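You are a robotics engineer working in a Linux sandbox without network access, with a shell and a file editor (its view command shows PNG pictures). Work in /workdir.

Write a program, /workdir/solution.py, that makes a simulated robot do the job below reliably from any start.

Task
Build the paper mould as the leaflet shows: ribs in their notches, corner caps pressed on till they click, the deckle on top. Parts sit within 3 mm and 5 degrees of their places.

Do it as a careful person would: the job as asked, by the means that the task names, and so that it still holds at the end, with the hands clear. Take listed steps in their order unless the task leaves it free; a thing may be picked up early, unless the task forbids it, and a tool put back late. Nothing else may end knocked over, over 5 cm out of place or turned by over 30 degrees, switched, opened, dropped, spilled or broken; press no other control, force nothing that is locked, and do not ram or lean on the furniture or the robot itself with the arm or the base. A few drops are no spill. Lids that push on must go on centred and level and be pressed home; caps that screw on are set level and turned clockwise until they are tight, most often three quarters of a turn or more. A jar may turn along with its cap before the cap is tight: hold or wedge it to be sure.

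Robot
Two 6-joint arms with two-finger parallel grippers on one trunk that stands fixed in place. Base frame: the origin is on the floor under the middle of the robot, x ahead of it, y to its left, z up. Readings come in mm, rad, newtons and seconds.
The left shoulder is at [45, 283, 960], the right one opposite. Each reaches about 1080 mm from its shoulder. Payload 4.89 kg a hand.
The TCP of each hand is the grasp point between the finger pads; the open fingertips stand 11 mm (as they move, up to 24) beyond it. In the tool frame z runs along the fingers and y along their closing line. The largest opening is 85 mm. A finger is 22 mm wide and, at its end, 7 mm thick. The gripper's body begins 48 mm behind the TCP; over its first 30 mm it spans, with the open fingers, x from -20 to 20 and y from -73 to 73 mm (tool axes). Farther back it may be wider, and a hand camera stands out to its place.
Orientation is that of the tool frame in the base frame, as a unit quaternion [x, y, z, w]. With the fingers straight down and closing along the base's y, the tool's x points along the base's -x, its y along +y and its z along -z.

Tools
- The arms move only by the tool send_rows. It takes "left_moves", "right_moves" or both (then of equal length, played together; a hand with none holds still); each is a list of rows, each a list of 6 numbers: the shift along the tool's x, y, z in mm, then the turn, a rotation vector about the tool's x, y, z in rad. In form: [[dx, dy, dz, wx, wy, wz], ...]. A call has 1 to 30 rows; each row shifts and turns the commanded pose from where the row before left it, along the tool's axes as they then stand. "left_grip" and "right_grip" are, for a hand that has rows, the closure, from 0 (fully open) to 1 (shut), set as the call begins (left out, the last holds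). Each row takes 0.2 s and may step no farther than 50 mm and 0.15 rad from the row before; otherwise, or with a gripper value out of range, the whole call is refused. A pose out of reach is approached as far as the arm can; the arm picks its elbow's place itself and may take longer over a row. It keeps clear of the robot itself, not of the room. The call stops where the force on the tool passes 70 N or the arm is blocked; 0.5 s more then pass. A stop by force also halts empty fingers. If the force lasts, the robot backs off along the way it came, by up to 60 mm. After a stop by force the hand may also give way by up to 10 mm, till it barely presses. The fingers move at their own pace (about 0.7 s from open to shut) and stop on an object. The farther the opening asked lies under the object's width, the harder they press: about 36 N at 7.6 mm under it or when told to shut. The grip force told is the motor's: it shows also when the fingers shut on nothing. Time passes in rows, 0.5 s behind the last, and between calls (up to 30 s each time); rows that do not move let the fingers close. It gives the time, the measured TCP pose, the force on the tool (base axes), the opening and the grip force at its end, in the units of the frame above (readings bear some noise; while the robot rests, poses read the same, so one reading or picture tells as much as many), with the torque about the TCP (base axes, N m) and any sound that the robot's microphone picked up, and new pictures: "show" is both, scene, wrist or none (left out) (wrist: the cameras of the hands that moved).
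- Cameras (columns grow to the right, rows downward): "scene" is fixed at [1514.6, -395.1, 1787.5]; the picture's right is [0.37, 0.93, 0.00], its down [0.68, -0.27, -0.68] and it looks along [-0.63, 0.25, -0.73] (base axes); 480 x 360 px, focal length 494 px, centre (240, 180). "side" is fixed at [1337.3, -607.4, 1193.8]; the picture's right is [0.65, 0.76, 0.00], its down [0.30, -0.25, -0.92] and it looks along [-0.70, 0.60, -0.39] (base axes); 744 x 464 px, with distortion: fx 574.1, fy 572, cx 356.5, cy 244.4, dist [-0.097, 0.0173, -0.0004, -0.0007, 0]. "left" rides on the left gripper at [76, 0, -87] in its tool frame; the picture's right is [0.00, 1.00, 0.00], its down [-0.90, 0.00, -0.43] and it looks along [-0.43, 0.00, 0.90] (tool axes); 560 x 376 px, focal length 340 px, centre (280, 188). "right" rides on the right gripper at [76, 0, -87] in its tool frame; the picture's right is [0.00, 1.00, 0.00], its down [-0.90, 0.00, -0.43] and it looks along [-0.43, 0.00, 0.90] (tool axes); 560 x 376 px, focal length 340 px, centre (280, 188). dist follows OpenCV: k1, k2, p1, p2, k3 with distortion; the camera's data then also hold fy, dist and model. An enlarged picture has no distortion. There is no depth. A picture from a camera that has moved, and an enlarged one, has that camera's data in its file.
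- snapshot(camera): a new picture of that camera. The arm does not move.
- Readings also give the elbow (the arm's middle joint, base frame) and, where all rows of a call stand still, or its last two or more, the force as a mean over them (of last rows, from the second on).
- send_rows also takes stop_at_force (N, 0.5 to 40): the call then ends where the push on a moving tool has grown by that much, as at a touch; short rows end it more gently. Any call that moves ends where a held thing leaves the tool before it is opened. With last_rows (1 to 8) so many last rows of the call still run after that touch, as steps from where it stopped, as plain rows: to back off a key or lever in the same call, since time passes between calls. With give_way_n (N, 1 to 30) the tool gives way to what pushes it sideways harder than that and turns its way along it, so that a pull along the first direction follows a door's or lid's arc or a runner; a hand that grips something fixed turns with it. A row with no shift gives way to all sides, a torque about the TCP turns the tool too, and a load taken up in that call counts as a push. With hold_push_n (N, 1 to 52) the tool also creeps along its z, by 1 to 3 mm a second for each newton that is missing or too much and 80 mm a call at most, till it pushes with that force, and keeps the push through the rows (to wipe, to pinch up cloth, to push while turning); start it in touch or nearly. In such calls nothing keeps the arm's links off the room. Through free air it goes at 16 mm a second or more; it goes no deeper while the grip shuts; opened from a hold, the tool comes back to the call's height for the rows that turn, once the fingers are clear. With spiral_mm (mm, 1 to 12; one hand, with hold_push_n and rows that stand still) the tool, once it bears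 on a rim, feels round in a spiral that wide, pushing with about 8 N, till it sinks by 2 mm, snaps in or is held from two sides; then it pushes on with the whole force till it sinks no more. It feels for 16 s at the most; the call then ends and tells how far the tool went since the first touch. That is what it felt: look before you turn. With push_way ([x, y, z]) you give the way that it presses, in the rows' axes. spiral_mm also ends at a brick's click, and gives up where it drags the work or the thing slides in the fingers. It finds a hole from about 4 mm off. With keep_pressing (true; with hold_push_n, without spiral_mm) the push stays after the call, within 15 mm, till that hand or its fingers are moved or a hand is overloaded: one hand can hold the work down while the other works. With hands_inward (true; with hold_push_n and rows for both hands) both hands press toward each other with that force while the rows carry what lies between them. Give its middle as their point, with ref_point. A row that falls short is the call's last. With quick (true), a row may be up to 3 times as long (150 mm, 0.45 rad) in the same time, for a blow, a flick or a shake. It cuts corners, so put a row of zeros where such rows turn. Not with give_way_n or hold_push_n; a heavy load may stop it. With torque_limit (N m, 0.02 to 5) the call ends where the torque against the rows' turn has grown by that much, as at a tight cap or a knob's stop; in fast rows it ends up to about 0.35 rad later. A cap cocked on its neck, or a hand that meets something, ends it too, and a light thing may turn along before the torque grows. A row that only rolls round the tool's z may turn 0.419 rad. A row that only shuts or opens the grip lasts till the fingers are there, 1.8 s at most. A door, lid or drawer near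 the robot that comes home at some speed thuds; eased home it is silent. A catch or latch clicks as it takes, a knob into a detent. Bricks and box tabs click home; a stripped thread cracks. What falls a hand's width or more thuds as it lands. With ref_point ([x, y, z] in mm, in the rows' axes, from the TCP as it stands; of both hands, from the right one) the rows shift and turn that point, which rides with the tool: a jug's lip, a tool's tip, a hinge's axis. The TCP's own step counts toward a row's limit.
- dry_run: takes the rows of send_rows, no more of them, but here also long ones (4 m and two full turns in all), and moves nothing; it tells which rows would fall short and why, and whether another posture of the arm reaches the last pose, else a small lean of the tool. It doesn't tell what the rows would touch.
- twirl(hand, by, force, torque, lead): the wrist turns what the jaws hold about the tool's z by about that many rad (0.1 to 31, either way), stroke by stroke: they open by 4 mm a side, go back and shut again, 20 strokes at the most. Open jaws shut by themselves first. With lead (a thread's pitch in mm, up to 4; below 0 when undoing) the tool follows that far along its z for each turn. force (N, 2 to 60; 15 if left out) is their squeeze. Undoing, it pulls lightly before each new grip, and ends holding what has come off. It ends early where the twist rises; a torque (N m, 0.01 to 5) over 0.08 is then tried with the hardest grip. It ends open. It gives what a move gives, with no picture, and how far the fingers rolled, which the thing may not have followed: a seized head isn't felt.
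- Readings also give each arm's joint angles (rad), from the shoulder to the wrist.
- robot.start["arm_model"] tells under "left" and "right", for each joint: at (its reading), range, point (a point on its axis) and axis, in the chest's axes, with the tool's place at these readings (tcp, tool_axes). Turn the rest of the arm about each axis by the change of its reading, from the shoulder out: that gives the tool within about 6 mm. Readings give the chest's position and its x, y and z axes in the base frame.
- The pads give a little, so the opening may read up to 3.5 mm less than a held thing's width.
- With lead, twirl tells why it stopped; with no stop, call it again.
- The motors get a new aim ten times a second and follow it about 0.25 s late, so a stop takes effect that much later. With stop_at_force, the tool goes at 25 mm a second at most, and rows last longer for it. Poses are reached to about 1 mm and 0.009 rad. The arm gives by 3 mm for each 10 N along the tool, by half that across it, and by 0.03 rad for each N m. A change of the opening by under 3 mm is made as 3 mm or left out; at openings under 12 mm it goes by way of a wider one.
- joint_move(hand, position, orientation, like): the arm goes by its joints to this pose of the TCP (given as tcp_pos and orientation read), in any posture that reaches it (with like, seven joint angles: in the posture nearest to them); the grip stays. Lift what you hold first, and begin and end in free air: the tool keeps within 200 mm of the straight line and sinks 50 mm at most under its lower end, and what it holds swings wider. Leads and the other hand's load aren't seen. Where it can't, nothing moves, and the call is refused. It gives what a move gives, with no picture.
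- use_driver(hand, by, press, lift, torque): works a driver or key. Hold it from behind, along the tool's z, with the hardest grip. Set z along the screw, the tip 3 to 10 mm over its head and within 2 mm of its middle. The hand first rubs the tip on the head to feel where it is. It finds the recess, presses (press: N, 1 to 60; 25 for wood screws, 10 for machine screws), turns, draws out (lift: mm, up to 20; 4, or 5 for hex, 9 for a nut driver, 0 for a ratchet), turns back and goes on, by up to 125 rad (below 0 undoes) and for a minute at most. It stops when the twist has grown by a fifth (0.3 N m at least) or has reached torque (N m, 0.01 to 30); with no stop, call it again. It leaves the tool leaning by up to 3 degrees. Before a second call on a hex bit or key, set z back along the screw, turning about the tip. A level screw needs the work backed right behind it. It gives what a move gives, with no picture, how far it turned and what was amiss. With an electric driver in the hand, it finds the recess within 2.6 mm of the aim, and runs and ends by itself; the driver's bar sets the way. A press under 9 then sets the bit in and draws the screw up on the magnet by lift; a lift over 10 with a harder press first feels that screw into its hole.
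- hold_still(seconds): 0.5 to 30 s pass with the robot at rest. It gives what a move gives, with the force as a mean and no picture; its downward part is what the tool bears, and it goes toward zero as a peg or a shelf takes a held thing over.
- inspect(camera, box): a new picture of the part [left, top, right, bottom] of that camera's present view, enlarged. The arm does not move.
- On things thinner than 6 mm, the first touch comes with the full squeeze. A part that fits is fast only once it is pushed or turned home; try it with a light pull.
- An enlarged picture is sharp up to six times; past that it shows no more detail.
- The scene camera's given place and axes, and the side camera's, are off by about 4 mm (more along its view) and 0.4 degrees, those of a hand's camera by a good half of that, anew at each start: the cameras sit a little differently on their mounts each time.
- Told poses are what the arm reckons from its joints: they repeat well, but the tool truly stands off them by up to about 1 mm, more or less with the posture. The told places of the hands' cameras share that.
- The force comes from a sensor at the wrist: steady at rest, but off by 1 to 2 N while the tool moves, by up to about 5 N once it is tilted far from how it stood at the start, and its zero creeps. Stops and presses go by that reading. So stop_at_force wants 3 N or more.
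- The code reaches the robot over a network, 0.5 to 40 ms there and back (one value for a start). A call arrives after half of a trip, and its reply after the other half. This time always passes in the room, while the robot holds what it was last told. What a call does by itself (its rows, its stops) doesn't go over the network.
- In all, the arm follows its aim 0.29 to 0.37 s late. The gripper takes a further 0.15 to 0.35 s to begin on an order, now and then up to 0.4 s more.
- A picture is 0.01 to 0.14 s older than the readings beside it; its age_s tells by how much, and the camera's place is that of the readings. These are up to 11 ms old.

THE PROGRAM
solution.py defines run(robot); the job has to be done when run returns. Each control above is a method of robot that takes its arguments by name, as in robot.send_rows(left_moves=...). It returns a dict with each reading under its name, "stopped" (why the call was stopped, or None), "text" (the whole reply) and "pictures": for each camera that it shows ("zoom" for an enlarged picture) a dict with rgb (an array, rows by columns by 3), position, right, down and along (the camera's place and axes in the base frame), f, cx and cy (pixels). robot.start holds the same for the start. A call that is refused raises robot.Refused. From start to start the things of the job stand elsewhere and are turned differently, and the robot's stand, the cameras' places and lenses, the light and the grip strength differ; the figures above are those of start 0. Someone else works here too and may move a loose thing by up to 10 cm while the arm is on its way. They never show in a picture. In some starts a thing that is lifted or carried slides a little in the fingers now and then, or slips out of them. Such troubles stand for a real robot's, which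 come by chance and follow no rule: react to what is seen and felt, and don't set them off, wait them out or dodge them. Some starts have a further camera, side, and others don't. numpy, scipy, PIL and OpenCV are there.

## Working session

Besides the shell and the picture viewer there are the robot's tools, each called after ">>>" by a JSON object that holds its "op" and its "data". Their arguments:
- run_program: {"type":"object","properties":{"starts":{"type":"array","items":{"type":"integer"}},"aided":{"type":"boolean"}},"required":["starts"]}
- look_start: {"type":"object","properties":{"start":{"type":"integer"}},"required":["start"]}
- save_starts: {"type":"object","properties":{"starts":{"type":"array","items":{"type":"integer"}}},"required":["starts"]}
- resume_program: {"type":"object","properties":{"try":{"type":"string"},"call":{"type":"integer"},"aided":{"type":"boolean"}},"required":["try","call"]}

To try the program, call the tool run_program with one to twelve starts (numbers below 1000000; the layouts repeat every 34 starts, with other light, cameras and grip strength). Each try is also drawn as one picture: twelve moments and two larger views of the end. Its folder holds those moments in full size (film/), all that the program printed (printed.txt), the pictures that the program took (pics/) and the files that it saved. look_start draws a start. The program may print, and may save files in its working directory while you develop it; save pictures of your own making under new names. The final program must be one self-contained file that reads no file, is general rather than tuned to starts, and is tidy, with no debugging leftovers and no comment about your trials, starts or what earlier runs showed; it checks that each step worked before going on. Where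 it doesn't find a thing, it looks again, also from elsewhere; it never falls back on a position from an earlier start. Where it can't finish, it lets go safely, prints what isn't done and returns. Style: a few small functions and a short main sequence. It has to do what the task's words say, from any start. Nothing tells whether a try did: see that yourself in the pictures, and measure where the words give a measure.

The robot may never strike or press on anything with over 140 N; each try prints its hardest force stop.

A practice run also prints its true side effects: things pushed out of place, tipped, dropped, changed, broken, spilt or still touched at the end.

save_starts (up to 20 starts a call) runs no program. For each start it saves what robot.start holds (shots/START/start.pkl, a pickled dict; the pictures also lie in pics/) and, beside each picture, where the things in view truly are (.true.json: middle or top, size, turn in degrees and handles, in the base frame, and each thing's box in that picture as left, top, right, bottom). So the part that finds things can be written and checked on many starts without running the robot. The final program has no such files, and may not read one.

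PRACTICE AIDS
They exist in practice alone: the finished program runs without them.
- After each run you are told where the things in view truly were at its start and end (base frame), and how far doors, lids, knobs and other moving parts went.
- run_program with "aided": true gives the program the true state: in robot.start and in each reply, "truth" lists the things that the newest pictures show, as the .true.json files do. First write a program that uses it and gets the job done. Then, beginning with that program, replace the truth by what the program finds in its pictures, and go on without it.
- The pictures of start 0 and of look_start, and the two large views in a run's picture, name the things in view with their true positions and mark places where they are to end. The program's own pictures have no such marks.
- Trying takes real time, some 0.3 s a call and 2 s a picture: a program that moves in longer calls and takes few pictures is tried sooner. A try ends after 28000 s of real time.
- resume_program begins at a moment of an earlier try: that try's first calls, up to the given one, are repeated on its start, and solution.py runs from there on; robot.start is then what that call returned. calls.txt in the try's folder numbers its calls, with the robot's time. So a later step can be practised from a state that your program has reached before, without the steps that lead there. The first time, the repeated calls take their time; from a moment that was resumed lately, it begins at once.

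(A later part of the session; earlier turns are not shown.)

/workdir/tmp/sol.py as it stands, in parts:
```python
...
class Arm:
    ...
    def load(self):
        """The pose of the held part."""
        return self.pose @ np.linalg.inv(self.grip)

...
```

>>> {"op": "run_program", "data": {"starts": [176,177,178,179,180,181,182,183,184,185,197,209]}}

```text
start 176: the program ran to its end; ended at 764 s after 556 calls; force stops 0; side effects: none; picture: runs/032_start176/film.png
truly, at the start (base frame, mm): labelled side rail middle [600.0, -49.0, 759.0], turned 0.0 degrees; plain side rail middle [606.0, 104.0, 759.0], turned -1.0 degrees; end rail middle [598.0, -153.0, 751.0], turned 72.0 degrees; end rail middle [382.0, -111.0, 751.0], turned 16.0 degrees; mould rib middle [783.0, -130.0, 747.0], turned -59.0 degrees; mould rib middle [784.0, -203.0, 747.0], turned 82.0 degrees; mould rib middle [944.0, -141.0, 747.0], turned 165.0 degrees; mould rib middle [889.0, -125.0, 747.0], turned 174.0 degrees; wire screen middle [371.0, 86.0, 757.0], turned 4.0 degrees; deckle frame middle [869.0, 62.0, 746.0], turned 8.0 degrees; corner cap middle [278.0, -106.0, 748.0], turned -161.0 degrees; corner cap middle [242.0, -56.0, 748.0], turned 65.0 degrees; corner cap middle [617.0, -89.0, 748.0], turned 130.0 degrees; mould leaflet middle [585.0, 321.0, 873.0], turned 9.0 degrees
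truly, at the end (base frame, mm): labelled side rail middle [600.0, -49.0, 759.0], turned 0.0 degrees; plain side rail middle [599.0, 89.0, 759.0], turned -180.0 degrees; end rail middle [694.0, 19.0, 753.0], turned 0.0 degrees; end rail middle [505.0, 20.0, 753.0], turned 0.0 degrees; mould rib middle [549.0, 18.0, 757.0], turned 1.0 degrees; mould rib middle [582.0, 20.0, 757.0], turned -179.0 degrees; mould rib middle [651.0, 19.0, 757.0], turned -180.0 degrees; mould rib middle [616.0, 19.0, 757.0], turned -179.0 degrees; wire screen middle [599.0, 20.0, 765.0], turned 0.0 degrees; deckle frame middle [599.0, 20.0, 773.0], turned 1.0 degrees; corner cap middle [694.0, -49.0, 775.0], turned -160.0 degrees; corner cap middle [693.0, 89.0, 775.0], turned 66.0 degrees; corner cap middle [505.0, 88.0, 775.0], turned 131.0 degrees; mould leaflet middle [585.0, 321.0, 873.0], turned 9.0 degrees
rib 3: the rib does not go into its place
The mould is built.

start 177: the program ran to its end; ended at 687 s after 511 calls; force stops 0; side effects: none; picture: runs/032_start177/film.png
truly, at the start (base frame, mm): labelled side rail middle [721.0, 69.0, 759.0], turned 90.0 degrees; plain side rail middle [695.0, -91.0, 757.0], turned -179.0 degrees; end rail middle [492.0, -69.0, 751.0], turned 19.0 degrees; end rail middle [378.0, -48.0, 751.0], turned -20.0 degrees; mould rib middle [692.0, -158.0, 747.0], turned -90.0 degrees; mould rib middle [959.0, -68.0, 747.0], turned -180.0 degrees; mould rib middle [922.0, -76.0, 747.0], turned -9.0 degrees; mould rib middle [815.0, -20.0, 747.0], turned -60.0 degrees; wire screen middle [398.0, 158.0, 757.0], turned -5.0 degrees; deckle frame middle [918.0, 137.0, 746.0], turned -166.0 degrees; corner cap middle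 [374.0, -166.0, 748.0], turned 94.0 degrees; corner cap middle [429.0, -166.0, 748.0], turned 172.0 degrees; corner cap middle [668.0, 109.0, 750.0], turned 175.0 degrees; corner cap middle [310.0, -147.0, 748.0], turned 96.0 degrees; mould leaflet middle [613.0, 394.0, 873.0], turned -2.0 degrees
truly, at the end (base frame, mm): labelled side rail middle [651.0, 0.0, 759.0], turned -1.0 degrees; plain side rail middle [652.0, 139.0, 759.0], turned 179.0 degrees; end rail middle [557.0, 71.0, 753.0], turned -1.0 degrees; end rail middle [745.0, 69.0, 753.0], turned -1.0 degrees; mould rib middle [634.0, 69.0, 757.0], turned 0.0 degrees; mould rib middle [702.0, 70.0, 757.0], turned 180.0 degrees; mould rib middle [668.0, 69.0, 757.0], turned -1.0 degrees; mould rib middle [600.0, 69.0, 757.0], turned -1.0 degrees; wire screen middle [651.0, 70.0, 765.0], turned -1.0 degrees; deckle frame middle [651.0, 69.0, 773.0], turned 179.0 degrees; corner cap middle [745.0, 0.0, 775.0], turned 93.0 degrees; corner cap middle [557.0, 1.0, 775.0], turned 172.0 degrees; corner cap middle [558.0, 140.0, 775.0], turned 174.0 degrees; corner cap middle [746.0, 138.0, 775.0], turned 95.0 degrees; mould leaflet middle [613.0, 394.0, 873.0], turned -2.0 degrees
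The mould is built.

start 178: the program ran to its end; ended at 698 s after 503 calls; force stops 0; side effects: none; picture: runs/032_start178/film.png
truly, at the start (base frame, mm): labelled side rail middle [672.0, -147.0, 758.0], turned 11.0 degrees; plain side rail middle [657.0, -234.0, 757.0], turned 18.0 degrees; end rail middle [426.0, -168.0, 751.0], turned 0.0 degrees; end rail middle [345.0, -164.0, 751.0], turned 16.0 degrees; mould rib middle [555.0, 44.0, 749.0], turned -137.0 degrees; mould rib middle [907.0, -250.0, 747.0], turned 90.0 degrees; mould rib middle [997.0, -139.0, 747.0], turned -175.0 degrees; mould rib middle [905.0, -154.0, 747.0], turned -56.0 degrees; wire screen middle [324.0, 21.0, 757.0], turned 1.0 degrees; deckle frame middle [882.0, 36.0, 746.0], turned -2.0 degrees; corner cap middle [473.0, -178.0, 748.0], turned -115.0 degrees; corner cap middle [467.0, -104.0, 748.0], turned -134.0 degrees; mould leaflet middle [617.0, 249.0, 873.0], turned -5.0 degrees
truly, at the end (base frame, mm): labelled side rail middle [600.0, -98.0, 759.0], turned 0.0 degrees; plain side rail middle [599.0, 41.0, 759.0], turned 180.0 degrees; end rail middle [505.0, -28.0, 753.0], turned 0.0 degrees; end rail middle [693.0, -29.0, 753.0], turned 0.0 degrees; mould rib middle [549.0, -28.0, 757.0], turned 0.0 degrees; mould rib middle [617.0, -29.0, 757.0], turned -180.0 degrees; mould rib middle [650.0, -29.0, 757.0], turned -180.0 degrees; mould rib middle [582.0, -30.0, 757.0], turned 0.0 degrees; wire screen middle [599.0, -29.0, 765.0], turned 0.0 degrees; deckle frame middle [599.0, -29.0, 773.0], turned 0.0 degrees; corner cap middle [694.0, -98.0, 775.0], turned 130.0 degrees; corner cap middle [506.0, -98.0, 775.0], turned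 -134.0 degrees
The mould is built.

start 179: the program ran to its end; ended at 750 s after 520 calls; force stops 0; side effects: none; picture: runs/032_start179/film.png
truly, at the start (base frame, mm): labelled side rail middle [681.0, 55.0, 759.0], turned -109.0 degrees; plain side rail middle [660.0, -198.0, 757.0], turned 3.0 degrees; end rail middle [443.0, -81.0, 751.0], turned -2.0 degrees; end rail middle [332.0, -104.0, 751.0], turned 116.0 degrees; mould rib middle [600.0, 41.0, 749.0], turned -169.0 degrees; mould rib middle [903.0, -134.0, 747.0], turned -160.0 degrees; mould rib middle [745.0, -135.0, 747.0], turned -108.0 degrees; mould rib middle [987.0, -109.0, 747.0], turned 4.0 degrees; wire screen middle [315.0, 113.0, 757.0], turned -3.0 degrees; deckle frame middle [855.0, 79.0, 746.0], turned 1.0 degrees; corner cap middle [591.0, -118.0, 748.0], turned -156.0 degrees; corner cap middle [528.0, -44.0, 750.0], turned 149.0 degrees; corner cap middle [496.0, 60.0, 750.0], turned -164.0 degrees; mould leaflet middle [674.0, 311.0, 873.0], turned 3.0 degrees
truly, at the end (base frame, mm): labelled side rail middle [601.0, -49.0, 759.0], turned 0.0 degrees; plain side rail middle [601.0, 89.0, 759.0], turned -180.0 degrees; end rail middle [506.0, 20.0, 753.0], turned 0.0 degrees; end rail middle [695.0, 20.0, 753.0], turned -180.0 degrees; mould rib middle [550.0, 20.0, 757.0], turned -180.0 degrees; mould rib middle [618.0, 19.0, 757.0], turned -180.0 degrees; mould rib middle [584.0, 20.0, 757.0], turned -180.0 degrees; mould rib middle [652.0, 20.0, 757.0], turned 0.0 degrees; wire screen middle [600.0, 20.0, 765.0], turned 0.0 degrees; deckle frame middle [600.0, 20.0, 773.0], turned 0.0 degrees; corner cap middle [695.0, 89.0, 775.0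], turned -61.0 degrees; corner cap middle [695.0, -49.0, 775.0], turned 139.0 degrees; corner cap middle [507.0, 89.0, 775.0], turned -163.0 degrees
labelled side rail: the cap is not in the fingers
The mould is built.

start 180: the program ran to its end; ended at 782 s after 553 calls; force stops 0; side effects: none; picture: runs/032_start180/film.png
truly, at the start (base frame, mm): labelled side rail middle [768.0, -4.0, 759.0], turned -96.0 degrees; plain side rail middle [654.0, -216.0, 757.0], turned 29.0 degrees; end rail middle [530.0, -158.0, 751.0], turned 0.0 degrees; end rail middle [455.0, -139.0, 751.0], turned -2.0 degrees; mould rib middle [692.0, 10.0, 749.0], turned -166.0 degrees; mould rib middle [830.0, -153.0, 748.0], turned -164.0 degrees; mould rib middle [943.0, -168.0, 747.0], turned -11.0 degrees; mould rib middle [1007.0, -163.0, 747.0], turned 168.0 degrees; wire screen middle [443.0, 44.0, 757.0], turned 2.0 degrees; deckle frame middle [991.0, 33.0, 746.0], turned 10.0 degrees; corner cap middle [382.0, -177.0, 748.0], turned 159.0 degrees; corner cap middle [630.0, -60.0, 750.0], turned 106.0 degrees; corner cap middle [665.0, -100.0, 750.0], turned 166.0 degrees; corner cap middle [396.0, -238.0, 748.0], turned -122.0 degrees; mould leaflet middle [637.0, 246.0, 873.0], turned 2.0 degrees
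truly, at the end (base frame, mm): labelled side rail middle [701.0, -99.0, 759.0], turned 0.0 degrees; plain side rail middle [701.0, 39.0, 759.0], turned 180.0 degrees; end rail middle [606.0, -30.0, 753.0], turned 0.0 degrees; end rail middle [795.0, -30.0, 753.0], turned 0.0 degrees; mould rib middle [650.0, -30.0, 757.0], turned 180.0 degrees; mould rib middle [684.0, -31.0, 757.0], turned 180.0 degrees; mould rib middle [718.0, -30.0, 757.0], turned 0.0 degrees; mould rib middle [752.0, -31.0, 757.0], turned 180.0 degrees; wire screen middle [700.0, -29.0, 765.0], turned 0.0 degrees; deckle frame middle [701.0, -30.0, 773.0], turned 0.0 degrees; corner cap middle [795.0, -99.0, 775.0], turned 160.0 degrees; corner cap middle [607.0, -99.0, 775.0], turned 106.0 degrees; corner cap middle [607.0, 39.0, 775.0], turned 167.0 degrees; corner cap middle [795.0, 39.0, 775.0], turned -122.0 degrees
rib 3: the rib is not in the fingers
The mould is built.

start 181: the program ran to its end; ended at 701 s after 526 calls; force stops 0; side effects: none; picture: runs/032_start181/film.png
truly, at the start (base frame, mm): labelled side rail middle [628.0, 15.0, 759.0], turned -9.0 degrees; plain side rail middle [706.0, -120.0, 757.0], turned 174.0 degrees; end rail middle [485.0, -53.0, 751.0], turned -3.0 degrees; end rail middle [386.0, -64.0, 751.0], turned -2.0 degrees; mould rib middle [727.0, -44.0, 747.0], turned 83.0 degrees; mould rib middle [576.0, 85.0, 749.0], turned -109.0 degrees; mould rib middle [790.0, 157.0, 748.0], turned 167.0 degrees; mould rib middle [699.0, 154.0, 749.0], turned 148.0 degrees; wire screen middle [411.0, 151.0, 757.0], turned 1.0 degrees; deckle frame middle [949.0, 21.0, 746.0], turned 66.0 degrees; corner cap middle [536.0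, -70.0, 748.0], turned 27.0 degrees; corner cap middle [328.0, -164.0, 748.0], turned -91.0 degrees; corner cap middle [625.0, -63.0, 748.0], turned -131.0 degrees; corner cap middle [432.0, -41.0, 748.0], turned -172.0 degrees; mould leaflet middle [595.0, 359.0, 873.0], turned -4.0 degrees
truly, at the end (base frame, mm): labelled side rail middle [649.0, 1.0, 759.0], turned 0.0 degrees; plain side rail middle [650.0, 139.0, 759.0], turned 180.0 degrees; end rail middle [556.0, 70.0, 753.0], turned 0.0 degrees; end rail middle [744.0, 70.0, 753.0], turned 0.0 degrees; mould rib middle [599.0, 70.0, 757.0], turned 180.0 degrees; mould rib middle [701.0, 70.0, 757.0], turned 180.0 degrees; mould rib middle [633.0, 69.0, 757.0], turned 0.0 degrees; mould rib middle [667.0, 69.0, 757.0], turned 180.0 degrees; wire screen middle [650.0, 70.0, 765.0], turned 0.0 degrees; deckle frame middle [650.0, 71.0, 773.0], turned 0.0 degrees; corner cap middle [555.0, 1.0, 775.0], turned 31.0 degrees; corner cap middle [744.0, 139.0, 775.0], turned -94.0 degrees; corner cap middle [556.0, 139.0, 775.0], turned -133.0 degrees; corner cap middle [743.0, 1.0, 775.0], turned -173.0 degrees; mould leaflet middle [595.0, 359.0, 873.0], turned -4.0 degrees
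The mould is built.

start 182: the program ran to its end; ended at 703 s after 488 calls; force stops 0; side effects: none; picture: runs/032_start182/film.png
truly, at the start (base frame, mm): labelled side rail middle [650.0, -49.0, 759.0], turned 0.0 degrees; plain side rail middle [698.0, -133.0, 757.0], turned -175.0 degrees; end rail middle [481.0, -127.0, 751.0], turned -4.0 degrees; end rail middle [416.0, -109.0, 751.0], turned 4.0 degrees; mould rib middle [832.0, -115.0, 747.0], turned -7.0 degrees; mould rib middle [618.0, 66.0, 749.0], turned 93.0 degrees; mould rib middle [884.0, -97.0, 747.0], turned 15.0 degrees; mould rib middle [980.0, -97.0, 747.0], turned 53.0 degrees; wire screen middle [384.0, 82.0, 757.0], turned -5.0 degrees; deckle frame middle [916.0, 93.0, 746.0], turned 13.0 degrees; corner cap middle [334.0, -50.0, 748.0], turned 38.0 degrees; corner cap middle [337.0, -195.0, 748.0], turned 147.0 degrees; corner cap middle [530.0, -115.0, 748.0], turned -85.0 degrees; corner cap middle [653.0, 33.0, 750.0], turned -36.0 degrees; mould leaflet middle [520.0, 319.0, 873.0], turned -1.0 degrees
truly, at the end (base frame, mm): labelled side rail middle [651.0, -49.0, 759.0], turned 0.0 degrees; plain side rail middle [650.0, 89.0, 759.0], turned -180.0 degrees; end rail middle [556.0, 20.0, 753.0], turned 0.0 degrees; end rail middle [744.0, 20.0, 753.0], turned 0.0 degrees; mould rib middle [634.0, 19.0, 757.0], turned 0.0 degrees; mould rib middle [599.0, 19.0, 757.0], turned 0.0 degrees; mould rib middle [668.0, 20.0, 757.0], turned 0.0 degrees; mould rib middle [702.0, 21.0, 757.0], turned 0.0 degrees; wire screen middle [650.0, 19.0, 765.0], turned 0.0 degrees; deckle frame middle [650.0, 20.0, 773.0], turned 0.0 degrees; corner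 cap middle [745.0, -49.0, 775.0], turned 38.0 degrees; corner cap middle [744.0, 89.0, 775.0], turned 146.0 degrees; corner cap middle [557.0, -50.0, 775.0], turned -86.0 degrees; corner cap middle [556.0, 89.0, 775.0], turned -37.0 degrees; mould leaflet middle [520.0, 319.0, 873.0], turned -1.0 degrees
labelled side rail: the fingers met something on the way to the rib
The mould is built.

start 183: the program ran to its end; ended at 694 s after 495 calls; force stops 0; side effects: none; picture: runs/032_start183/film.png
truly, at the start (base frame, mm): labelled side rail middle [622.0, -98.0, 759.0], turned 169.0 degrees; plain side rail middle [554.0, -198.0, 757.0], turned 179.0 degrees; end rail middle [502.0, 53.0, 753.0], turned 161.0 degrees; end rail middle [360.0, -140.0, 751.0], turned 78.0 degrees; mould rib middle [867.0, -172.0, 747.0], turned -177.0 degrees; mould rib middle [589.0, 85.0, 749.0], turned 155.0 degrees; mould rib middle [981.0, -138.0, 747.0], turned 45.0 degrees; mould rib middle [783.0, -174.0, 747.0], turned -15.0 degrees; wire screen middle [335.0, 16.0, 757.0], turned 1.0 degrees; deckle frame middle [845.0, 20.0, 746.0], turned 0.0 degrees; corner cap middle [488.0, -240.0, 748.0], turned 164.0 degrees; corner cap middle [488.0, -159.0, 748.0], turned 25.0 degrees; corner cap middle [325.0, -213.0, 748.0], turned -179.0 degrees; corner cap middle [277.0, -206.0, 748.0], turned -155.0 degrees; mould leaflet middle [631.0, 271.0, 873.0], turned -1.0 degrees
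truly, at the end (base frame, mm): labelled side rail middle [600.0, -100.0, 759.0], turned 0.0 degrees; plain side rail middle [602.0, 39.0, 759.0], turned 180.0 degrees; end rail middle [506.0, -30.0, 753.0], turned 179.0 degrees; end rail middle [694.0, -31.0, 753.0], turned -1.0 degrees; mould rib middle [618.0, -31.0, 757.0], turned 179.0 degrees; mould rib middle [550.0, -31.0, 757.0], turned 179.0 degrees; mould rib middle [652.0, -29.0, 757.0], turned -1.0 degrees; mould rib middle [584.0, -31.0, 757.0], turned -1.0 degrees; wire screen middle [601.0, -30.0, 765.0], turned 0.0 degrees; deckle frame middle [600.0, -30.0, 773.0], turned -1.0 degrees; corner cap middle [508.0, 39.0, 775.0], turned 164.0 degrees; corner cap middle [506.0, -99.0, 775.0], turned 24.0 degrees; corner cap middle [694.0, -100.0, 775.0], turned -179.0 degrees; corner cap middle [696.0, 39.0, 775.0], turned -155.0 degrees
The mould is built.

start 184: the program ran to its end; ended at 767 s after 554 calls; force stops 0; side effects: none; picture: runs/032_start184/film.png
truly, at the start (base frame, mm): labelled side rail middle [648.0, 5.0, 759.0], turned -3.0 degrees; plain side rail middle [688.0, -102.0, 757.0], turned -157.0 degrees; end rail middle [585.0, 118.0, 753.0], turned 0.0 degrees; end rail middle [432.0, -57.0, 751.0], turned -12.0 degrees; mould rib middle [825.0, -33.0, 747.0], turned 3.0 degrees; mould rib middle [894.0, -69.0, 747.0], turned 0.0 degrees; mould rib middle [1007.0, 21.0, 747.0], turned -102.0 degrees; mould rib middle [1001.0, -36.0, 747.0], turned -97.0 degrees; wire screen middle [425.0, 145.0, 757.0], turned 0.0 degrees; deckle frame middle [922.0, 145.0, 746.0], turned -5.0 degrees; corner cap middle [512.0, -136.0, 748.0], turned 121.0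 degrees; corner cap middle [338.0, -27.0, 748.0], turned 24.0 degrees; corner cap middle [681.0, 47.0, 750.0], turned 83.0 degrees; corner cap middle [350.0, -114.0, 748.0], turned 69.0 degrees; mould leaflet middle [568.0, 370.0, 873.0], turned 6.0 degrees
truly, at the end (base frame, mm): labelled side rail middle [651.0, 0.0, 759.0], turned 0.0 degrees; plain side rail middle [651.0, 139.0, 759.0], turned -180.0 degrees; end rail middle [745.0, 70.0, 753.0], turned 180.0 degrees; end rail middle [557.0, 69.0, 753.0], turned 0.0 degrees; mould rib middle [600.0, 68.0, 757.0], turned 0.0 degrees; mould rib middle [634.0, 69.0, 757.0], turned 0.0 degrees; mould rib middle [702.0, 68.0, 757.0], turned 0.0 degrees; mould rib middle [668.0, 68.0, 757.0], turned 0.0 degrees; wire screen middle [651.0, 70.0, 765.0], turned 0.0 degrees; deckle frame middle [651.0, 69.0, 773.0], turned 0.0 degrees; corner cap middle [745.0, 1.0, 775.0], turned 121.0 degrees; corner cap middle [557.0, 139.0, 775.0], turned 24.0 degrees; corner cap middle [557.0, 0.0, 775.0], turned 81.0 degrees; corner cap middle [745.0, 139.0, 775.0], turned 70.0 degrees; mould leaflet middle [568.0, 370.0, 873.0], turned 6.0 degrees
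end rail 2: the fingers met something on the way to the end rail
The mould is built.

start 185: the program ran to its end; ended at 767 s after 539 calls; force stops 0; side effects: none; picture: runs/032_start185/film.png
truly, at the start (base frame, mm): labelled side rail middle [604.0, -144.0, 759.0], turned 0.0 degrees; plain side rail middle [573.0, -229.0, 757.0], turned -164.0 degrees; end rail middle [416.0, -205.0, 751.0], turned -1.0 degrees; end rail middle [327.0, -193.0, 751.0], turned -9.0 degrees; mould rib middle [598.0, -60.0, 749.0], turned -99.0 degrees; mould rib middle [956.0, 23.0, 747.0], turned 170.0 degrees; mould rib middle [847.0, -200.0, 747.0], turned 23.0 degrees; mould rib middle [1013.0, -164.0, 747.0], turned -8.0 degrees; wire screen middle [351.0, 4.0, 757.0], turned -4.0 degrees; deckle frame middle [782.0, 1.0, 748.0], turned 96.0 degrees; corner cap middle [574.0, -294.0, 748.0], turned -35.0 degrees; corner cap middle [326.0, -301.0, 748.0], turned 19.0 degrees; corner cap middle [608.0, 64.0, 748.0], turned -3.0 degrees; corner cap middle [500.0, -95.0, 750.0], turned 32.0 degrees; mould leaflet middle [664.0, 237.0, 873.0], turned 2.0 degrees
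truly, at the end (base frame, mm): labelled side rail middle [600.0, -149.0, 759.0], turned 0.0 degrees; plain side rail middle [600.0, -11.0, 759.0], turned 180.0 degrees; end rail middle [505.0, -80.0, 753.0], turned 0.0 degrees; end rail middle [693.0, -80.0, 753.0], turned 0.0 degrees; mould rib middle [549.0, -81.0, 757.0], turned 0.0 degrees; mould rib middle [617.0, -80.0, 757.0], turned 180.0 degrees; mould rib middle [583.0, -80.0, 757.0], turned 0.0 degrees; mould rib middle [651.0, -81.0, 757.0], turned 0.0 degrees; wire screen middle [600.0, -80.0, 765.0], turned 0.0 degrees; deckle frame middle [599.0, -81.0, 773.0], turned -180.0 degrees; corner cap middle [694.0, -149.0, 775.0], turned -34.0 degrees; corner cap middle [694.0, -11.0, 775.0], turned 19.0 degrees; corner cap middle [506.0, -11.0, 775.0], turned -2.0 degrees; corner cap middle [506.0, -149.0, 775.0], turned 32.0 degrees
labelled side rail: the fingers met something on the way to the rib
The mould is built.

start 197: the program ran to its end; ended at 775 s after 563 calls; force stops 0; side effects: none; picture: runs/032_start197/film.png
truly, at the start (base frame, mm): labelled side rail middle [583.0, 23.0, 759.0], turned 9.0 degrees; plain side rail middle [665.0, -106.0, 757.0], turned 178.0 degrees; end rail middle [557.0, -50.0, 751.0], turned -87.0 degrees; end rail middle [406.0, -73.0, 751.0], turned -8.0 degrees; mould rib middle [719.0, 198.0, 747.0], turned 89.0 degrees; mould rib middle [852.0, -91.0, 747.0], turned 9.0 degrees; mould rib middle [752.0, -57.0, 747.0], turned 79.0 degrees; mould rib middle [908.0, -80.0, 747.0], turned 14.0 degrees; wire screen middle [354.0, 108.0, 757.0], turned 2.0 degrees; deckle frame middle [947.0, 108.0, 746.0], turned -6.0 degrees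; corner cap middle [682.0, 76.0, 750.0], turned 65.0 degrees; corner cap middle [465.0, -111.0, 748.0], turned 173.0 degrees; corner cap middle [498.0, 183.0, 748.0], turned 152.0 degrees; corner cap middle [322.0, -16.0, 748.0], turned 178.0 degrees; mould leaflet middle [687.0, 338.0, 873.0], turned 2.0 degrees
truly, at the end (base frame, mm): labelled side rail middle [650.0, 2.0, 759.0], turned 0.0 degrees; plain side rail middle [651.0, 140.0, 759.0], turned -180.0 degrees; end rail middle [556.0, 70.0, 753.0], turned 180.0 degrees; end rail middle [744.0, 71.0, 753.0], turned 0.0 degrees; mould rib middle [599.0, 70.0, 757.0], turned 180.0 degrees; mould rib middle [668.0, 70.0, 757.0], turned 0.0 degrees; mould rib middle [633.0, 70.0, 757.0], turned 180.0 degrees; mould rib middle [702.0, 70.0, 757.0], turned 0.0 degrees; wire screen middle [651.0, 71.0, 765.0], turned 0.0 degrees; deckle frame middle [651.0, 70.0, 773.0], turned 0.0 degrees; corner cap middle [744.0, 2.0, 775.0], turned 64.0 degrees; corner cap middle [556.0, 2.0, 775.0], turned 174.0 degrees; corner cap middle [557.0, 140.0, 775.0], turned 152.0 degrees; corner cap middle [745.0, 140.0, 775.0], turned 179.0 degrees
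end rail 1: the frame is no longer where it was
end rail 2: the end rail is not in the fingers
The mould is built.

start 209: the program ran to its end; ended at 688 s after 472 calls; force stops 0; side effects: none; picture: runs/032_start209/film.png
truly, at the start (base frame, mm): labelled side rail middle [750.0, 1.0, 759.0], turned 0.0 degrees; plain side rail middle [750.0, -105.0, 757.0], turned 180.0 degrees; end rail middle [577.0, -57.0, 751.0], turned 0.0 degrees; end rail middle [535.0, -69.0, 751.0], turned -2.0 degrees; mould rib middle [793.0, 83.0, 749.0], turned 134.0 degrees; mould rib middle [725.0, -45.0, 747.0], turned -86.0 degrees; mould rib middle [923.0, -91.0, 747.0], turned 144.0 degrees; mould rib middle [1019.0, -87.0, 747.0], turned -10.0 degrees; wire screen middle [522.0, 135.0, 757.0], turned -5.0 degrees; deckle frame middle [1053.0, 99.0, 746.0], turned -3.0 degrees; corner cap middle [786.0, -162.0, 748.0], turned -125.0 degrees; corner cap middle [486.0, 13.0, 748.0], turned 92.0 degrees; corner cap middle [668.0, -152.0, 748.0], turned -121.0 degrees; corner cap middle [430.0, 1.0, 748.0], turned -62.0 degrees; mould leaflet middle [805.0, 382.0, 873.0], turned -4.0 degrees
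truly, at the end (base frame, mm): labelled side rail middle [750.0, 0.0, 759.0], turned -1.0 degrees; plain side rail middle [753.0, 138.0, 759.0], turned 179.0 degrees; end rail middle [658.0, 70.0, 753.0], turned -1.0 degrees; end rail middle [846.0, 69.0, 753.0], turned -1.0 degrees; mould rib middle [701.0, 69.0, 757.0], turned -1.0 degrees; mould rib middle [735.0, 70.0, 757.0], turned 179.0 degrees; mould rib middle [769.0, 68.0, 757.0], turned 179.0 degrees; mould rib middle [803.0, 67.0, 757.0], turned -1.0 degrees; wire screen middle [751.0, 69.0, 765.0], turned -1.0 degrees; deckle frame middle [751.0, 69.0, 773.0], turned -1.0 degrees; corner cap middle [844.0, -1.0, 775.0], turned -126.0 degrees; corner cap middle [659.0, 140.0, 775.0], turned 93.0 degrees; corner cap middle [657.0, 1.0, 775.0], turned -121.0 degrees; corner cap middle [847.0, 137.0, 775.0], turned -61.0 degrees
The mould is built.
```

View /workdir/runs/032_start209/film.png

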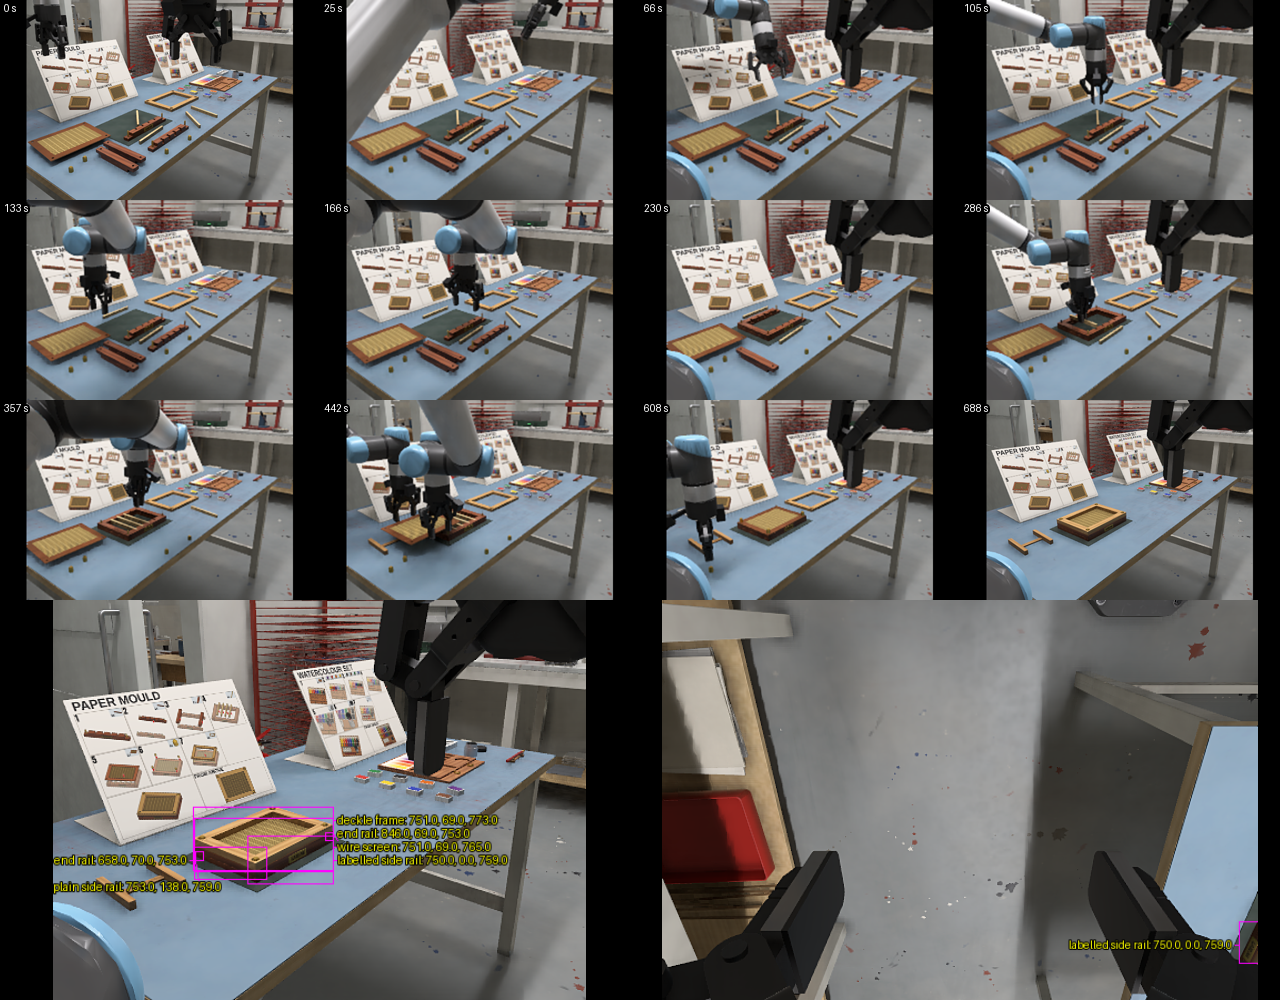

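```bash
cd /workdir; grep -E 'STEP|placed|pressed|lowered|frame ' runs/032_start209/log.txt | cut -c1-170 | tail -95
```

```text
#101 placed <side rail [748.6   1.6 742.8] -0.2> True 0.93 (v99 v100 v101)
#101 STEP plain side rail
#110 frame 0.92 [0.20 -0.24 -0.63|1 -0 -0.1] (v110)
#113 frame 0.83 [0.41 -0.67 0.28|0 0 -1.3] (v112 v113)
#116 frame 0.79 [-0.03 -0.17 -0.12|0 0 -0.2] (v115 v116)
#117 lowered 0.52 [0.6 0.6 0.2] [-0.23 0.13 0.52|-2 -1 -2.7]
#124 frame 0.77 [0.22 0.78 -0.08|-1 -1 -0.2] (v122 v123 v124)
#124 placed <side rail [750.6 139.1 742.1] 179.7> True 1.55 (v122 v123 v124)
#124 STEP end rail 1
#133 frame 0.90 [0.90 -0.85 0.19|0 1 -0.7] (v133)
#136 frame 0.90 [0.02 -0.18 0.32|-2 2 -0.2] (v135 v136)
#137 lowered -0.63 [0.  0.2 0.1] [-0.36 0.69 -0.63|7 -7 4.3]
#144 frame 0.85 [0.59 0.76 0.57|4 5 -2.9] (v142 v143 v144)
#144 placed <end rail [657.7  71.2 743.9] -91.1> True 0.87 (v142 v143 v144)
#144 STEP end rail 2
#154 frame 0.94 [0.80 0.81 -0.25|-2 -8 -0.6] (v154)
#157 frame 0.91 [0.03 0.13 -0.00|-0 -0 -0.5] (v156 v157)
#160 frame 0.94 [-0.21 -0.00 0.04|0 -0 -0.4] (v159 v160)
#161 lowered -0.53 [-0.3 -0.5  0.2] [0.33 0.56 -0.53|-3 -1 0.2]
#168 frame 0.79 [-0.25 -0.99 0.28|-0 5 1.6] (v166 v167 v168)
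#168 placed <end rail [846.4  68.6 742.9] -90.6> True 0.72 (v166 v167 v168)
#168 STEP rib 1
#177 frame 0.88 [-0.12 0.70 -0.81|1 -3 -1.7] (v177)
#180 frame 0.88 [0.03 0.18 -0.06|-2 1 -0.2] (v179 v180)
#186 frame 0.88 [0.13 -0.19 -0.01|-1 0 0.3] (v185 v186)
#187 lowered -1.82 [-1.   0.7  3.5] [0.51 0.29 -1.82|10 -1 0.6]
#194 frame 0.92 [-0.16 -0.55 0.62|1 -1 0.8] (v192 v193 v194)
#194 placed <rib [701.3  70.1 751. ] -90.8> True 0.73 (v192 v193 v194)
#194 STEP rib 2
#203 frame 0.95 [0.01 0.36 -0.54|-0 1 -1.1] (v203)
#206 frame 0.90 [0.27 0.09 -0.17|-1 1 -0.1] (v205 v206)
#212 frame 0.90 [-0.19 0.24 0.01|2 -0 0.1] (v211 v212)
#213 lowered -0.28 [-0.1 -0.8  0.3] [-0.09 0.64 -0.28|6 5 2.4]
#220 frame 0.87 [-0.00 -1.10 0.93|1 -3 0.7] (v218 v219 v220)
#220 placed <rib [735.4  70.1 751.2] -90.6> True 0.59 (v218 v219 v220)
#220 STEP rib 3
#230 frame 0.90 [-0.99 -0.09 -0.70|4 2 0.5] (v230)
#233 frame 0.88 [0.35 -0.25 0.01|-1 -1 -0.1] (v232 v233)
#234 lowered 0.25 [ 0.4  0.6 -0.2] [-0.14 0.47 0.25|-1 -15 3.1]
#241 frame 0.76 [0.13 0.70 0.62|-0 1 0.4] (v239 v240 v241)
#241 placed <rib [768.5  69.4 751.1] 89.6> True 0.38 (v239 v240 v241)
#241 STEP rib 4
#251 lowered -0.22 [-0.5 -0.1 -0.4] [2.34 1.52 -0.22|1 -5 -5.5]
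#264 frame 0.93 [-0.67 -0.29 -0.49|-1 -0 1.0] (v264)
#267 frame 0.88 [0.27 -0.29 0.07|-1 -1 -0.3] (v266 v267)
#271 frame 0.87 [0.04 0.03 0.09|0 -0 0.1] (v270 v271)
#272 lowered -1.36 [ 0.5  0.3 -0.4] [-0.27 -0.49 -1.36|-2 -16 -1.1]
#279 frame 0.90 [0.18 0.90 0.23|1 3 0.5] (v277 v278 v279)
#279 placed <rib [802.6  68.7 750.9] 89.5> True 1.28 (v277 v278 v279)
#279 STEP screen
#297 frame 0.92 [0.39 0.26 -0.54|-4 -0 -3.1] (v295 v296 v297)
#300 frame 0.81 [-0.55 -1.08 0.46|4 -3 0.9] (v298 v299 v300)
#304 frame 0.84 [0.52 0.93 -0.65|-4 4 -2.5] (v302 v303 v304)
#307 frame 0.94 [-0.49 -0.88 0.47|4 -2 3.3] (v305 v306 v307)
#311 frame 0.95 [0.49 1.24 -0.34|-4 2 -2.9] (v309 v310 v311)
#314 frame 0.95 [-0.67 -1.48 0.25|4 0 4.4] (v312 v313 v314)
#325 frame 0.98 [0.30 -0.05 0.50|-3 -3 -3.1] (v323 v324 v325)
#325 placed <screen [751.3  69.3 765.2] -0.7> True 0.02 (v323 v324 v325)
#325 STEP cap 1
#334 frame 0.86 [-0.59 0.93 -1.14|1 -2 0.4] (v334)
#337 frame 0.89 [0.37 -0.20 -0.73|1 -3 -0.0] (v336 v337)
#342 frame 0.86 [-0.05 0.11 0.16|0 0 -0.3] (v341 v342)
#343 lowered 3.02 [-0.3 -0.9  1.1] [0.38 -0.18 3.02|-5 4 3.6]
#350 pressed 25 [0.40 -0.12 1.60|-0 -8 -0.0] [-4.6  0.8 24.5] snap
#355 frame 0.94 [-0.07 -0.65 1.18|-1 6 1.8] (v354 v355)
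#355 placed <cap [656.7   1.3 767.4] 0.3> True 0.79 (v354 v355)
#355 STEP cap 2
#364 frame 0.79 [0.23 0.67 0.12|-0 -3 -1.8] (v364)
#367 frame 0.88 [0.14 -0.04 0.12|-0 -4 1.9] (v366 v367)
#370 frame 0.88 [0.06 -0.05 0.16|0 0 -0.0] (v369 v370)
#371 lowered 1.10 [-0.5 -0.7  0.6] [-0.08 -0.03 1.10|1 -1 -2.3]
#378 pressed 25 [0.45 0.19 1.50|-3 -12 -10.2] [-3.   0.3 25.8] snap
#383 frame 0.92 [-0.04 -0.75 0.37|1 6 -0.7] (v382 v383)
#383 placed <cap [657.8 139.8 768.1] -0.2> True 0.42 (v382 v383)
#383 STEP cap 3
#393 frame 0.95 [-0.74 0.11 -0.95|0 -1 0.8] (v393)
#396 frame 0.95 [0.19 -0.22 -0.37|0 0 0.8] (v395 v396)
#399 frame 0.94 [0.17 0.44 0.11|1 -0 -1.1] (v398 v399)
#400 lowered 2.35 [0.9 0.4 0.1] [0.10 -0.17 2.35|2 -10 -2.0]
#407 pressed 25 [0.09 -0.40 1.60|-4 -14 -0.0] [-0.8  0.8 24.3] snap
#412 frame 0.92 [0.61 0.70 1.40|-2 1 0.6] (v411 v412)
#412 placed <cap [844.4   1.  768. ] -0.1> True 0.54 (v411 v412)
#412 STEP cap 4
#422 frame 0.92 [0.18 -0.41 -1.69|0 -2 -1.7] (v422)
#425 frame 0.91 [0.10 -0.04 0.37|0 1 -0.1] (v424 v425)
#428 frame 0.90 [-0.14 -0.04 -0.05|-0 -0 -0.0] (v427 v428)
#429 lowered 1.79 [-1.1 -0.6  0.6] [0.36 -0.03 1.79|-1 -5 1.7]
#436 pressed 25 [0.30 -0.06 1.40|-3 -10 -0.0] [-3.   0.6 24.2] snap
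#441 frame 0.99 [0.29 -1.32 0.63|2 -1 -1.1] (v440 v441)
#441 placed <cap [846.5 136.6 767.5] 0.0> True 0.52 (v440 v441)
#441 STEP deckle
#443 frame 0.99 [-1.03 0.35 -1.10|-0 -0 0.3] (v443)
#460 lowered -0.41 [-1.5  0.7  4. ] [0.47 0.02 -0.41|-1 -9 -0.2]
#467 frame 0.95 [-0.35 -0.83 0.99|-1 -1 -3.3] (v465 v466 v467)
#467 placed <deckle [750.1  68.8 767.3] -0.9> True 0.35 (v465 v466 v467)
```

View /workdir/start0/pics/000_side.png

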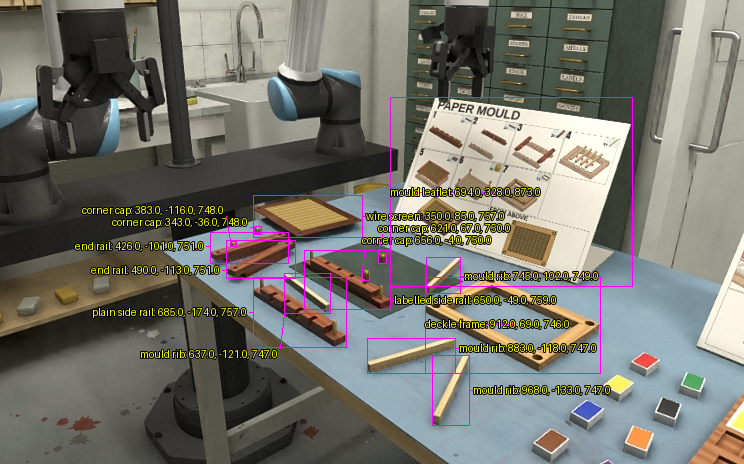

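```bash
cd /workdir; ls; ls shots | head -40 | tr '\n' ' '; ls shots/5 shots/5/pics 2>/dev/null; python3 -c "
import json,glob
f=glob.glob('shots/5/pics/*scene*.true.json')[0]
d=json.load(open(f)); print(json.dumps(d)[:1500])"; ls tmp | head -50
```

```text
__pycache__
dev
pics
runs
shots
solution.py
src
src_023
start0
tmp
0 1 10 11 12 13 14 15 16 17 18 19 2 20 21 22 23 24 25 26 27 28 29 3 30 31 32 33 4 5 6 7 8 9 shots/5:
pics
start.pkl

shots/5/pics:
000_left.json
000_left.png
000_left.true.json
000_right.json
000_right.png
000_right.true.json
000_scene.json
000_scene.png
000_scene.true.json
000_side.json
000_side.png
000_side.true.json
{"time_s": 0.0, "things": [{"name": "labelled side rail", "centre": [750.0, 1.0, 759.0], "size": [210.0, 22.0, 34.0], "yaw": 0.0, "tilt": 0, "foot_top_z": [742.0, 776.0], "box": [223, 169, 262, 237]}, {"name": "plain side rail", "centre": [750.0, -105.0, 757.0], "size": [210.0, 22.0, 34.0], "yaw": 180.0, "tilt": 0, "foot_top_z": [740.0, 774.0], "box": [181, 179, 215, 250]}, {"name": "end rail", "centre": [577.0, -57.0, 751.0], "size": [22.0, 160.0, 22.0], "yaw": 0.0, "tilt": 0, "foot_top_z": [740.0, 762.0], "box": [165, 151, 228, 174]}, {"name": "end rail", "centre": [535.0, -69.0, 751.0], "size": [22.0, 160.0, 22.0], "yaw": -2.0, "tilt": 0, "foot_top_z": [740.0, 762.0], "box": [157, 144, 219, 164]}, {"name": "mould rib", "centre": [793.0, 83.0, 749.0], "size": [8.0, 137.0, 14.0], "yaw": 134.0, "tilt": 0, "foot_top_z": [742.0, 756.0], "box": [253, 194, 309, 218]}, {"name": "mould rib", "centre": [725.0, -45.0, 747.0], "size": [8.0, 137.0, 14.0], "yaw": -86.0, "tilt": 0, "foot_top_z": [740.0, 754.0], "box": [207, 181, 232, 222]}, {"name": "mould rib", "centre": [923.0, -91.0, 747.0], "size": [8.0, 137.0, 14.0], "yaw": 144.0, "tilt": 0, "foot_top_z":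 [740.0, 754.0], "box": [194, 258, 260, 280]}, {"name": "mould rib", "centre": [1019.0, -87.0, 747.0], "size": [8.0, 137.0, 14.0], "yaw": -10.0, "tilt": 0, "foot_top_z": [740.0, 754.0], "box": [208, 298, 282, 317]}, {"name": "wire screen", "centre": [522.0, 135.0, 757.0], "size": [210.0, 160.0, 2.0], "yaw": -5.0, "tilt": 0, "foot_to
a.png
b.png
br.py
c7.py
found.pkl
shear.py
sol.py
tr.py
z.py
```

```bash
cd /workdir; for d in runs/02[89]_* runs/03[0-2]_*; do a=$(awk '/STEP plain side rail/{f=1} /STEP end rail 1/{f=0} f&&/placed <side rail/{x=$0} END{print x}' $d/log.txt | sed 's/.*True //; s/ (.*//'); echo -n "$(basename $d | sed 's/_start/:/')=$a "; done; echo; grep -A8 'true up' runs/02[5-9]_*/log.txt runs/03*/log.txt | cut -c1-150 | head -60; sed -n '/STEP plain side rail/,/STEP end rail 2/p' runs/032_start209/log.txt | cut -c1-170
```

```text
028:139=1.15 028:143=0.52 028:146=0.76 028:147=0.93 028:148=1.05 028:149=0.54 028:150=1.06 028:151=0.78 028:152=0.74 028:153=0.69 028:154=0.83 028:155=1.21 029:156=1.12 029:157=0.68 029:158=1.07 029:159=0.79 029:160=1.57 029:161=0.62 029:162=1.15 029:163=1.50 029:164=0.57 029:165=0.52 029:166=0.61 029:186=0.44 030:157=0.82 030:167=0.50 030:168=1.10 030:169=0.21 030:170=0.67 030:171=1.45 030:172=0.50 030:173=0.59 030:174=0.73 030:175=1.54 030:193=0.98 031:163=0.62 031:168=0.43 031:175=1.21 031:5=0.54 032:176=0.12 032:177=1.66 032:178=0.99 032:179=0.53 032:180=0.39 032:181=0.93 032:182=0.47 032:183=1.45 032:184=0.83 032:185=1.13 032:197=1.11 032:209=1.55 
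runs/026_start38/log.txt:#336 true up 2.03
runs/026_start38/log.txt-#339 refit <side rail [697.9  39.8 743.1] -179.5> 0.90 v339
runs/026_start38/log.txt-#343 gripped <side rail [697.9  39.8 743.1] -179.5> 22.00 [-0.11 0.30 -0.01|0 0 2.3]
runs/026_start38/log.txt-#351   single <side rail [700.   39.8 743.2] 179.9> 0.89
runs/026_start38/log.txt-#351   single <side rail [699.6 -98.9 742.8] 0.1> 0.90
runs/026_start38/log.txt-#351 frame 0.90 [-0.00 -0.01 -0.05|1 1 -0.1] (v349 v350 v351)
runs/026_start38/log.txt-#351 TROUBLE no hold takes a end rail to its place
runs/026_start38/log.txt-#352 put back P[725.9 -13.7 909.5][-179.8  -25.6 -150.5] 84.80 v352
runs/026_start38/log.txt-#359   single <side rail [699.9  40.  743.2] 179.8> 0.89
--
runs/027_start139/log.txt:#187 true up 3.04
runs/027_start139/log.txt-#189 refit <side rail [699.9  38.8 742.3] -179.9> 0.61 v189
runs/027_start139/log.txt-#193 gripped <side rail [699.9  38.8 742.3] -179.9> 22.10 [-0.09 -0.17 -0.68|-6 -0 -2.4]
runs/027_start139/log.txt-#201   single <side rail [697.7  36.9 742.3] -179.4> 0.57
runs/027_start139/log.txt-#201   single <side rail [ 700.4 -100.9  742.5] 0.9> 0.93
runs/027_start139/log.txt-#201 frame 0.75 [-0.01 0.00 0.07|0 -0 0.1] (v199 v200 v201)
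runs/027_start139/log.txt-#201 fit in <end rail [ 530.6 -146.2  740.3] -88.6> right P[ 0. -0. 31.][180.   0.  -0.]
runs/027_start139/log.txt-#203 refit <end rail [ 530.9 -146.3  740.2] -88.6> 1.00 v203
runs/027_start139/log.txt-#207 gripped <end rail [ 530.9 -146.3  740.2] -88.6> 22.10 [-0.28 0.36 0.13|3 0 8.0]
--
runs/027_start139/log.txt:#549 true up 3.12
runs/027_start139/log.txt-#551 refit <side rail [698.4  39.8 742.1] 179.6> 0.60 v551
runs/027_start139/log.txt-#555 gripped <side rail [698.4  39.8 742.1] 179.6> 22.10 [0.16 0.04 0.45|-0 -4 -1.1]
runs/027_start139/log.txt-#563   single <side rail [700.7  39.3 742.4] 179.2> 0.55
runs/027_start139/log.txt-#563   single <side rail [699.6 -98.3 742. ] -0.5> 0.92
runs/027_start139/log.txt-#563 frame 0.74 [-0.00 0.01 0.18|0 -0 0.1] (v561 v562 v563)
runs/027_start139/log.txt-#563 fit in <end rail [ 527.5 -132.   739.7] -89.1> right P[-0.  0. 31.][180.   0. 180.]
runs/027_start139/log.txt-#565 refit <end rail [ 527.6 -131.7  740.1] -89.1> 1.00 v565
runs/027_start139/log.txt-#569 gripped <end rail [ 527.6 -131.7  740.1] -89.1> 22.10 [0.51 0.32 0.21|4 7 0.8]
--
runs/027_start142/log.txt:#153 true up 2.09
runs/027_start142/log.txt-#155 refit <side rail [600.5  88.9 743.1] 179.4> 0.91 v155
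runs/027_start142/log.txt-#159 gripped <side rail [600.5  88.9 743.1] 179.4> 22.00 [0.03 -1.18 0.23|6 -0 -1.9]
runs/027_start142/log.txt-#167   single <side rail [599.6  88.6 743.4] 179.6> 0.88
runs/027_start142/log.txt-#167   single <side rail [599.5 -48.7 742.6] -0.1> 0.88
runs/027_start142/log.txt-#167 frame 0.77 [-0.31 -0.03 0.29|2 1 0.7] (v165 v166 v167)
runs/027_start142/log.txt-#167 fit in <end rail [ 598.3 -153.6  739.5] -18.2> right P[-0.  0. 31.][180.   0. 180.]
runs/027_start142/log.txt-#169 refit <end rail [ 597.6 -152.4  740.3] -18.2> 0.94 v169
runs/027_start142/log.txt-#173 gripped <end rail [ 597.6 -152.4  740.3] -18.2> 22.00 [-0.60 0.66 0.59|-2 0 -4.4]
#101 STEP plain side rail
#101 fit in <side rail [ 749.  -104.1  740.7] 180.0> right P[ 0. -0. 31.][180.   0.  -0.]
#103 refit <side rail [ 748.5 -104.6  740.7] 180.0> 0.99 v103
#107 gripped <side rail [ 748.5 -104.6  740.7] 180.0> 21.80 [-0.29 -0.37 -0.23|2 -6 -4.7]
#110 held <side rail [748.1 139.  797.3] -180.0> (1.00 1.00) [0.38 0.46 -0.08|-0 -3 -1.8] (v110)
#110 frame 0.92 [0.20 -0.24 -0.63|1 -0 -0.1] (v110)
#111 settle 0 [-0.81 -0.61 -0.00|0 0 -7.4] 2.67
#113 held <side rail [748.5 138.8 750.5] -179.7> (0.99 0.99) [0.00 -0.02 0.01|-1 0 0.3] (v112 v113)
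#113 frame 0.83 [0.41 -0.67 0.28|0 0 -1.3] (v112 v113)
#113 align 0 [-1.30 0.08 -0.00|0 0 -9.6] 3.25
#114 settle 1 [0.29 -0.32 -0.00|0 0 1.0] 0.83
#116 held <side rail [750.1 138.4 750.6] 179.7> (0.99 0.99) [0.01 -0.02 0.01|-1 -0 0.0] (v115 v116)
#116 frame 0.79 [-0.03 -0.17 -0.12|0 0 -0.2] (v115 v116)
#116 align 1 [0.33 -0.11 -0.00|0 0 0.7] 0.82
#117 lowered 0.52 [0.6 0.6 0.2] [-0.23 0.13 0.52|-2 -1 -2.7]
#124 frame 0.77 [0.22 0.78 -0.08|-1 -1 -0.2] (v122 v123 v124)
#124   single <side rail [748.8   1.4 742.2] -0.1> 0.87 (0.87 0.52 0.65)
#124   single <side rail [750.6 139.1 742.1] 179.7> 0.90 (0.90 0.54 0.65)
#124 placed <side rail [750.6 139.1 742.1] 179.7> True 1.55 (v122 v123 v124)
#124 STEP end rail 1
#124 fit in <end rail [575.5 -56.3 740.6] -90.0> right P[ 0. -0. 41.][180.   0.  -0.]
#126 refit <end rail [575.7 -57.1 740.8] -90.0> 0.99 v126
#130 gripped <end rail [575.7 -57.1 740.8] -90.0> 21.80 [-0.53 -0.16 -0.13|1 1 -1.4]
#133 held <end rail [655.7  71.  797. ] -91.0> (0.98 0.98) [-0.05 0.47 -0.06|0 -3 -1.0] (v133)
#133 frame 0.90 [0.90 -0.85 0.19|0 1 -0.7] (v133)
#134 settle 0 [0.05 0.23 -0.00|0 0 -4.0] 0.87
#136 held <end rail [656.4  69.9 770.1] -90.6> (0.94 0.94) [-0.03 -0.01 -0.02|-0 2 0.1] (v135 v136)
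#136 frame 0.90 [0.02 -0.18 0.32|-2 2 -0.2] (v135 v136)
#136 align 0 [0.22 0.28 -0.00|0 0 -3.6] 0.91
#137 lowered -0.63 [0.  0.2 0.1] [-0.36 0.69 -0.63|7 -7 4.3]
#144 frame 0.85 [0.59 0.76 0.57|4 5 -2.9] (v142 v143 v144)
#144   single <side rail [750.8   1.2 743.1] -0.4> 0.93 (0.93 0.56 0.62)
#144   single <side rail [752.4 138.8 743.3] 179.4> 0.93 (0.93 0.53 0.68)
#144   single <end rail [657.7  71.2 743.9] -91.1> 1.00 (1.00)
#144 placed <end rail [657.7  71.2 743.9] -91.1> True 0.87 (v142 v143 v144)
#144 STEP end rail 2
```

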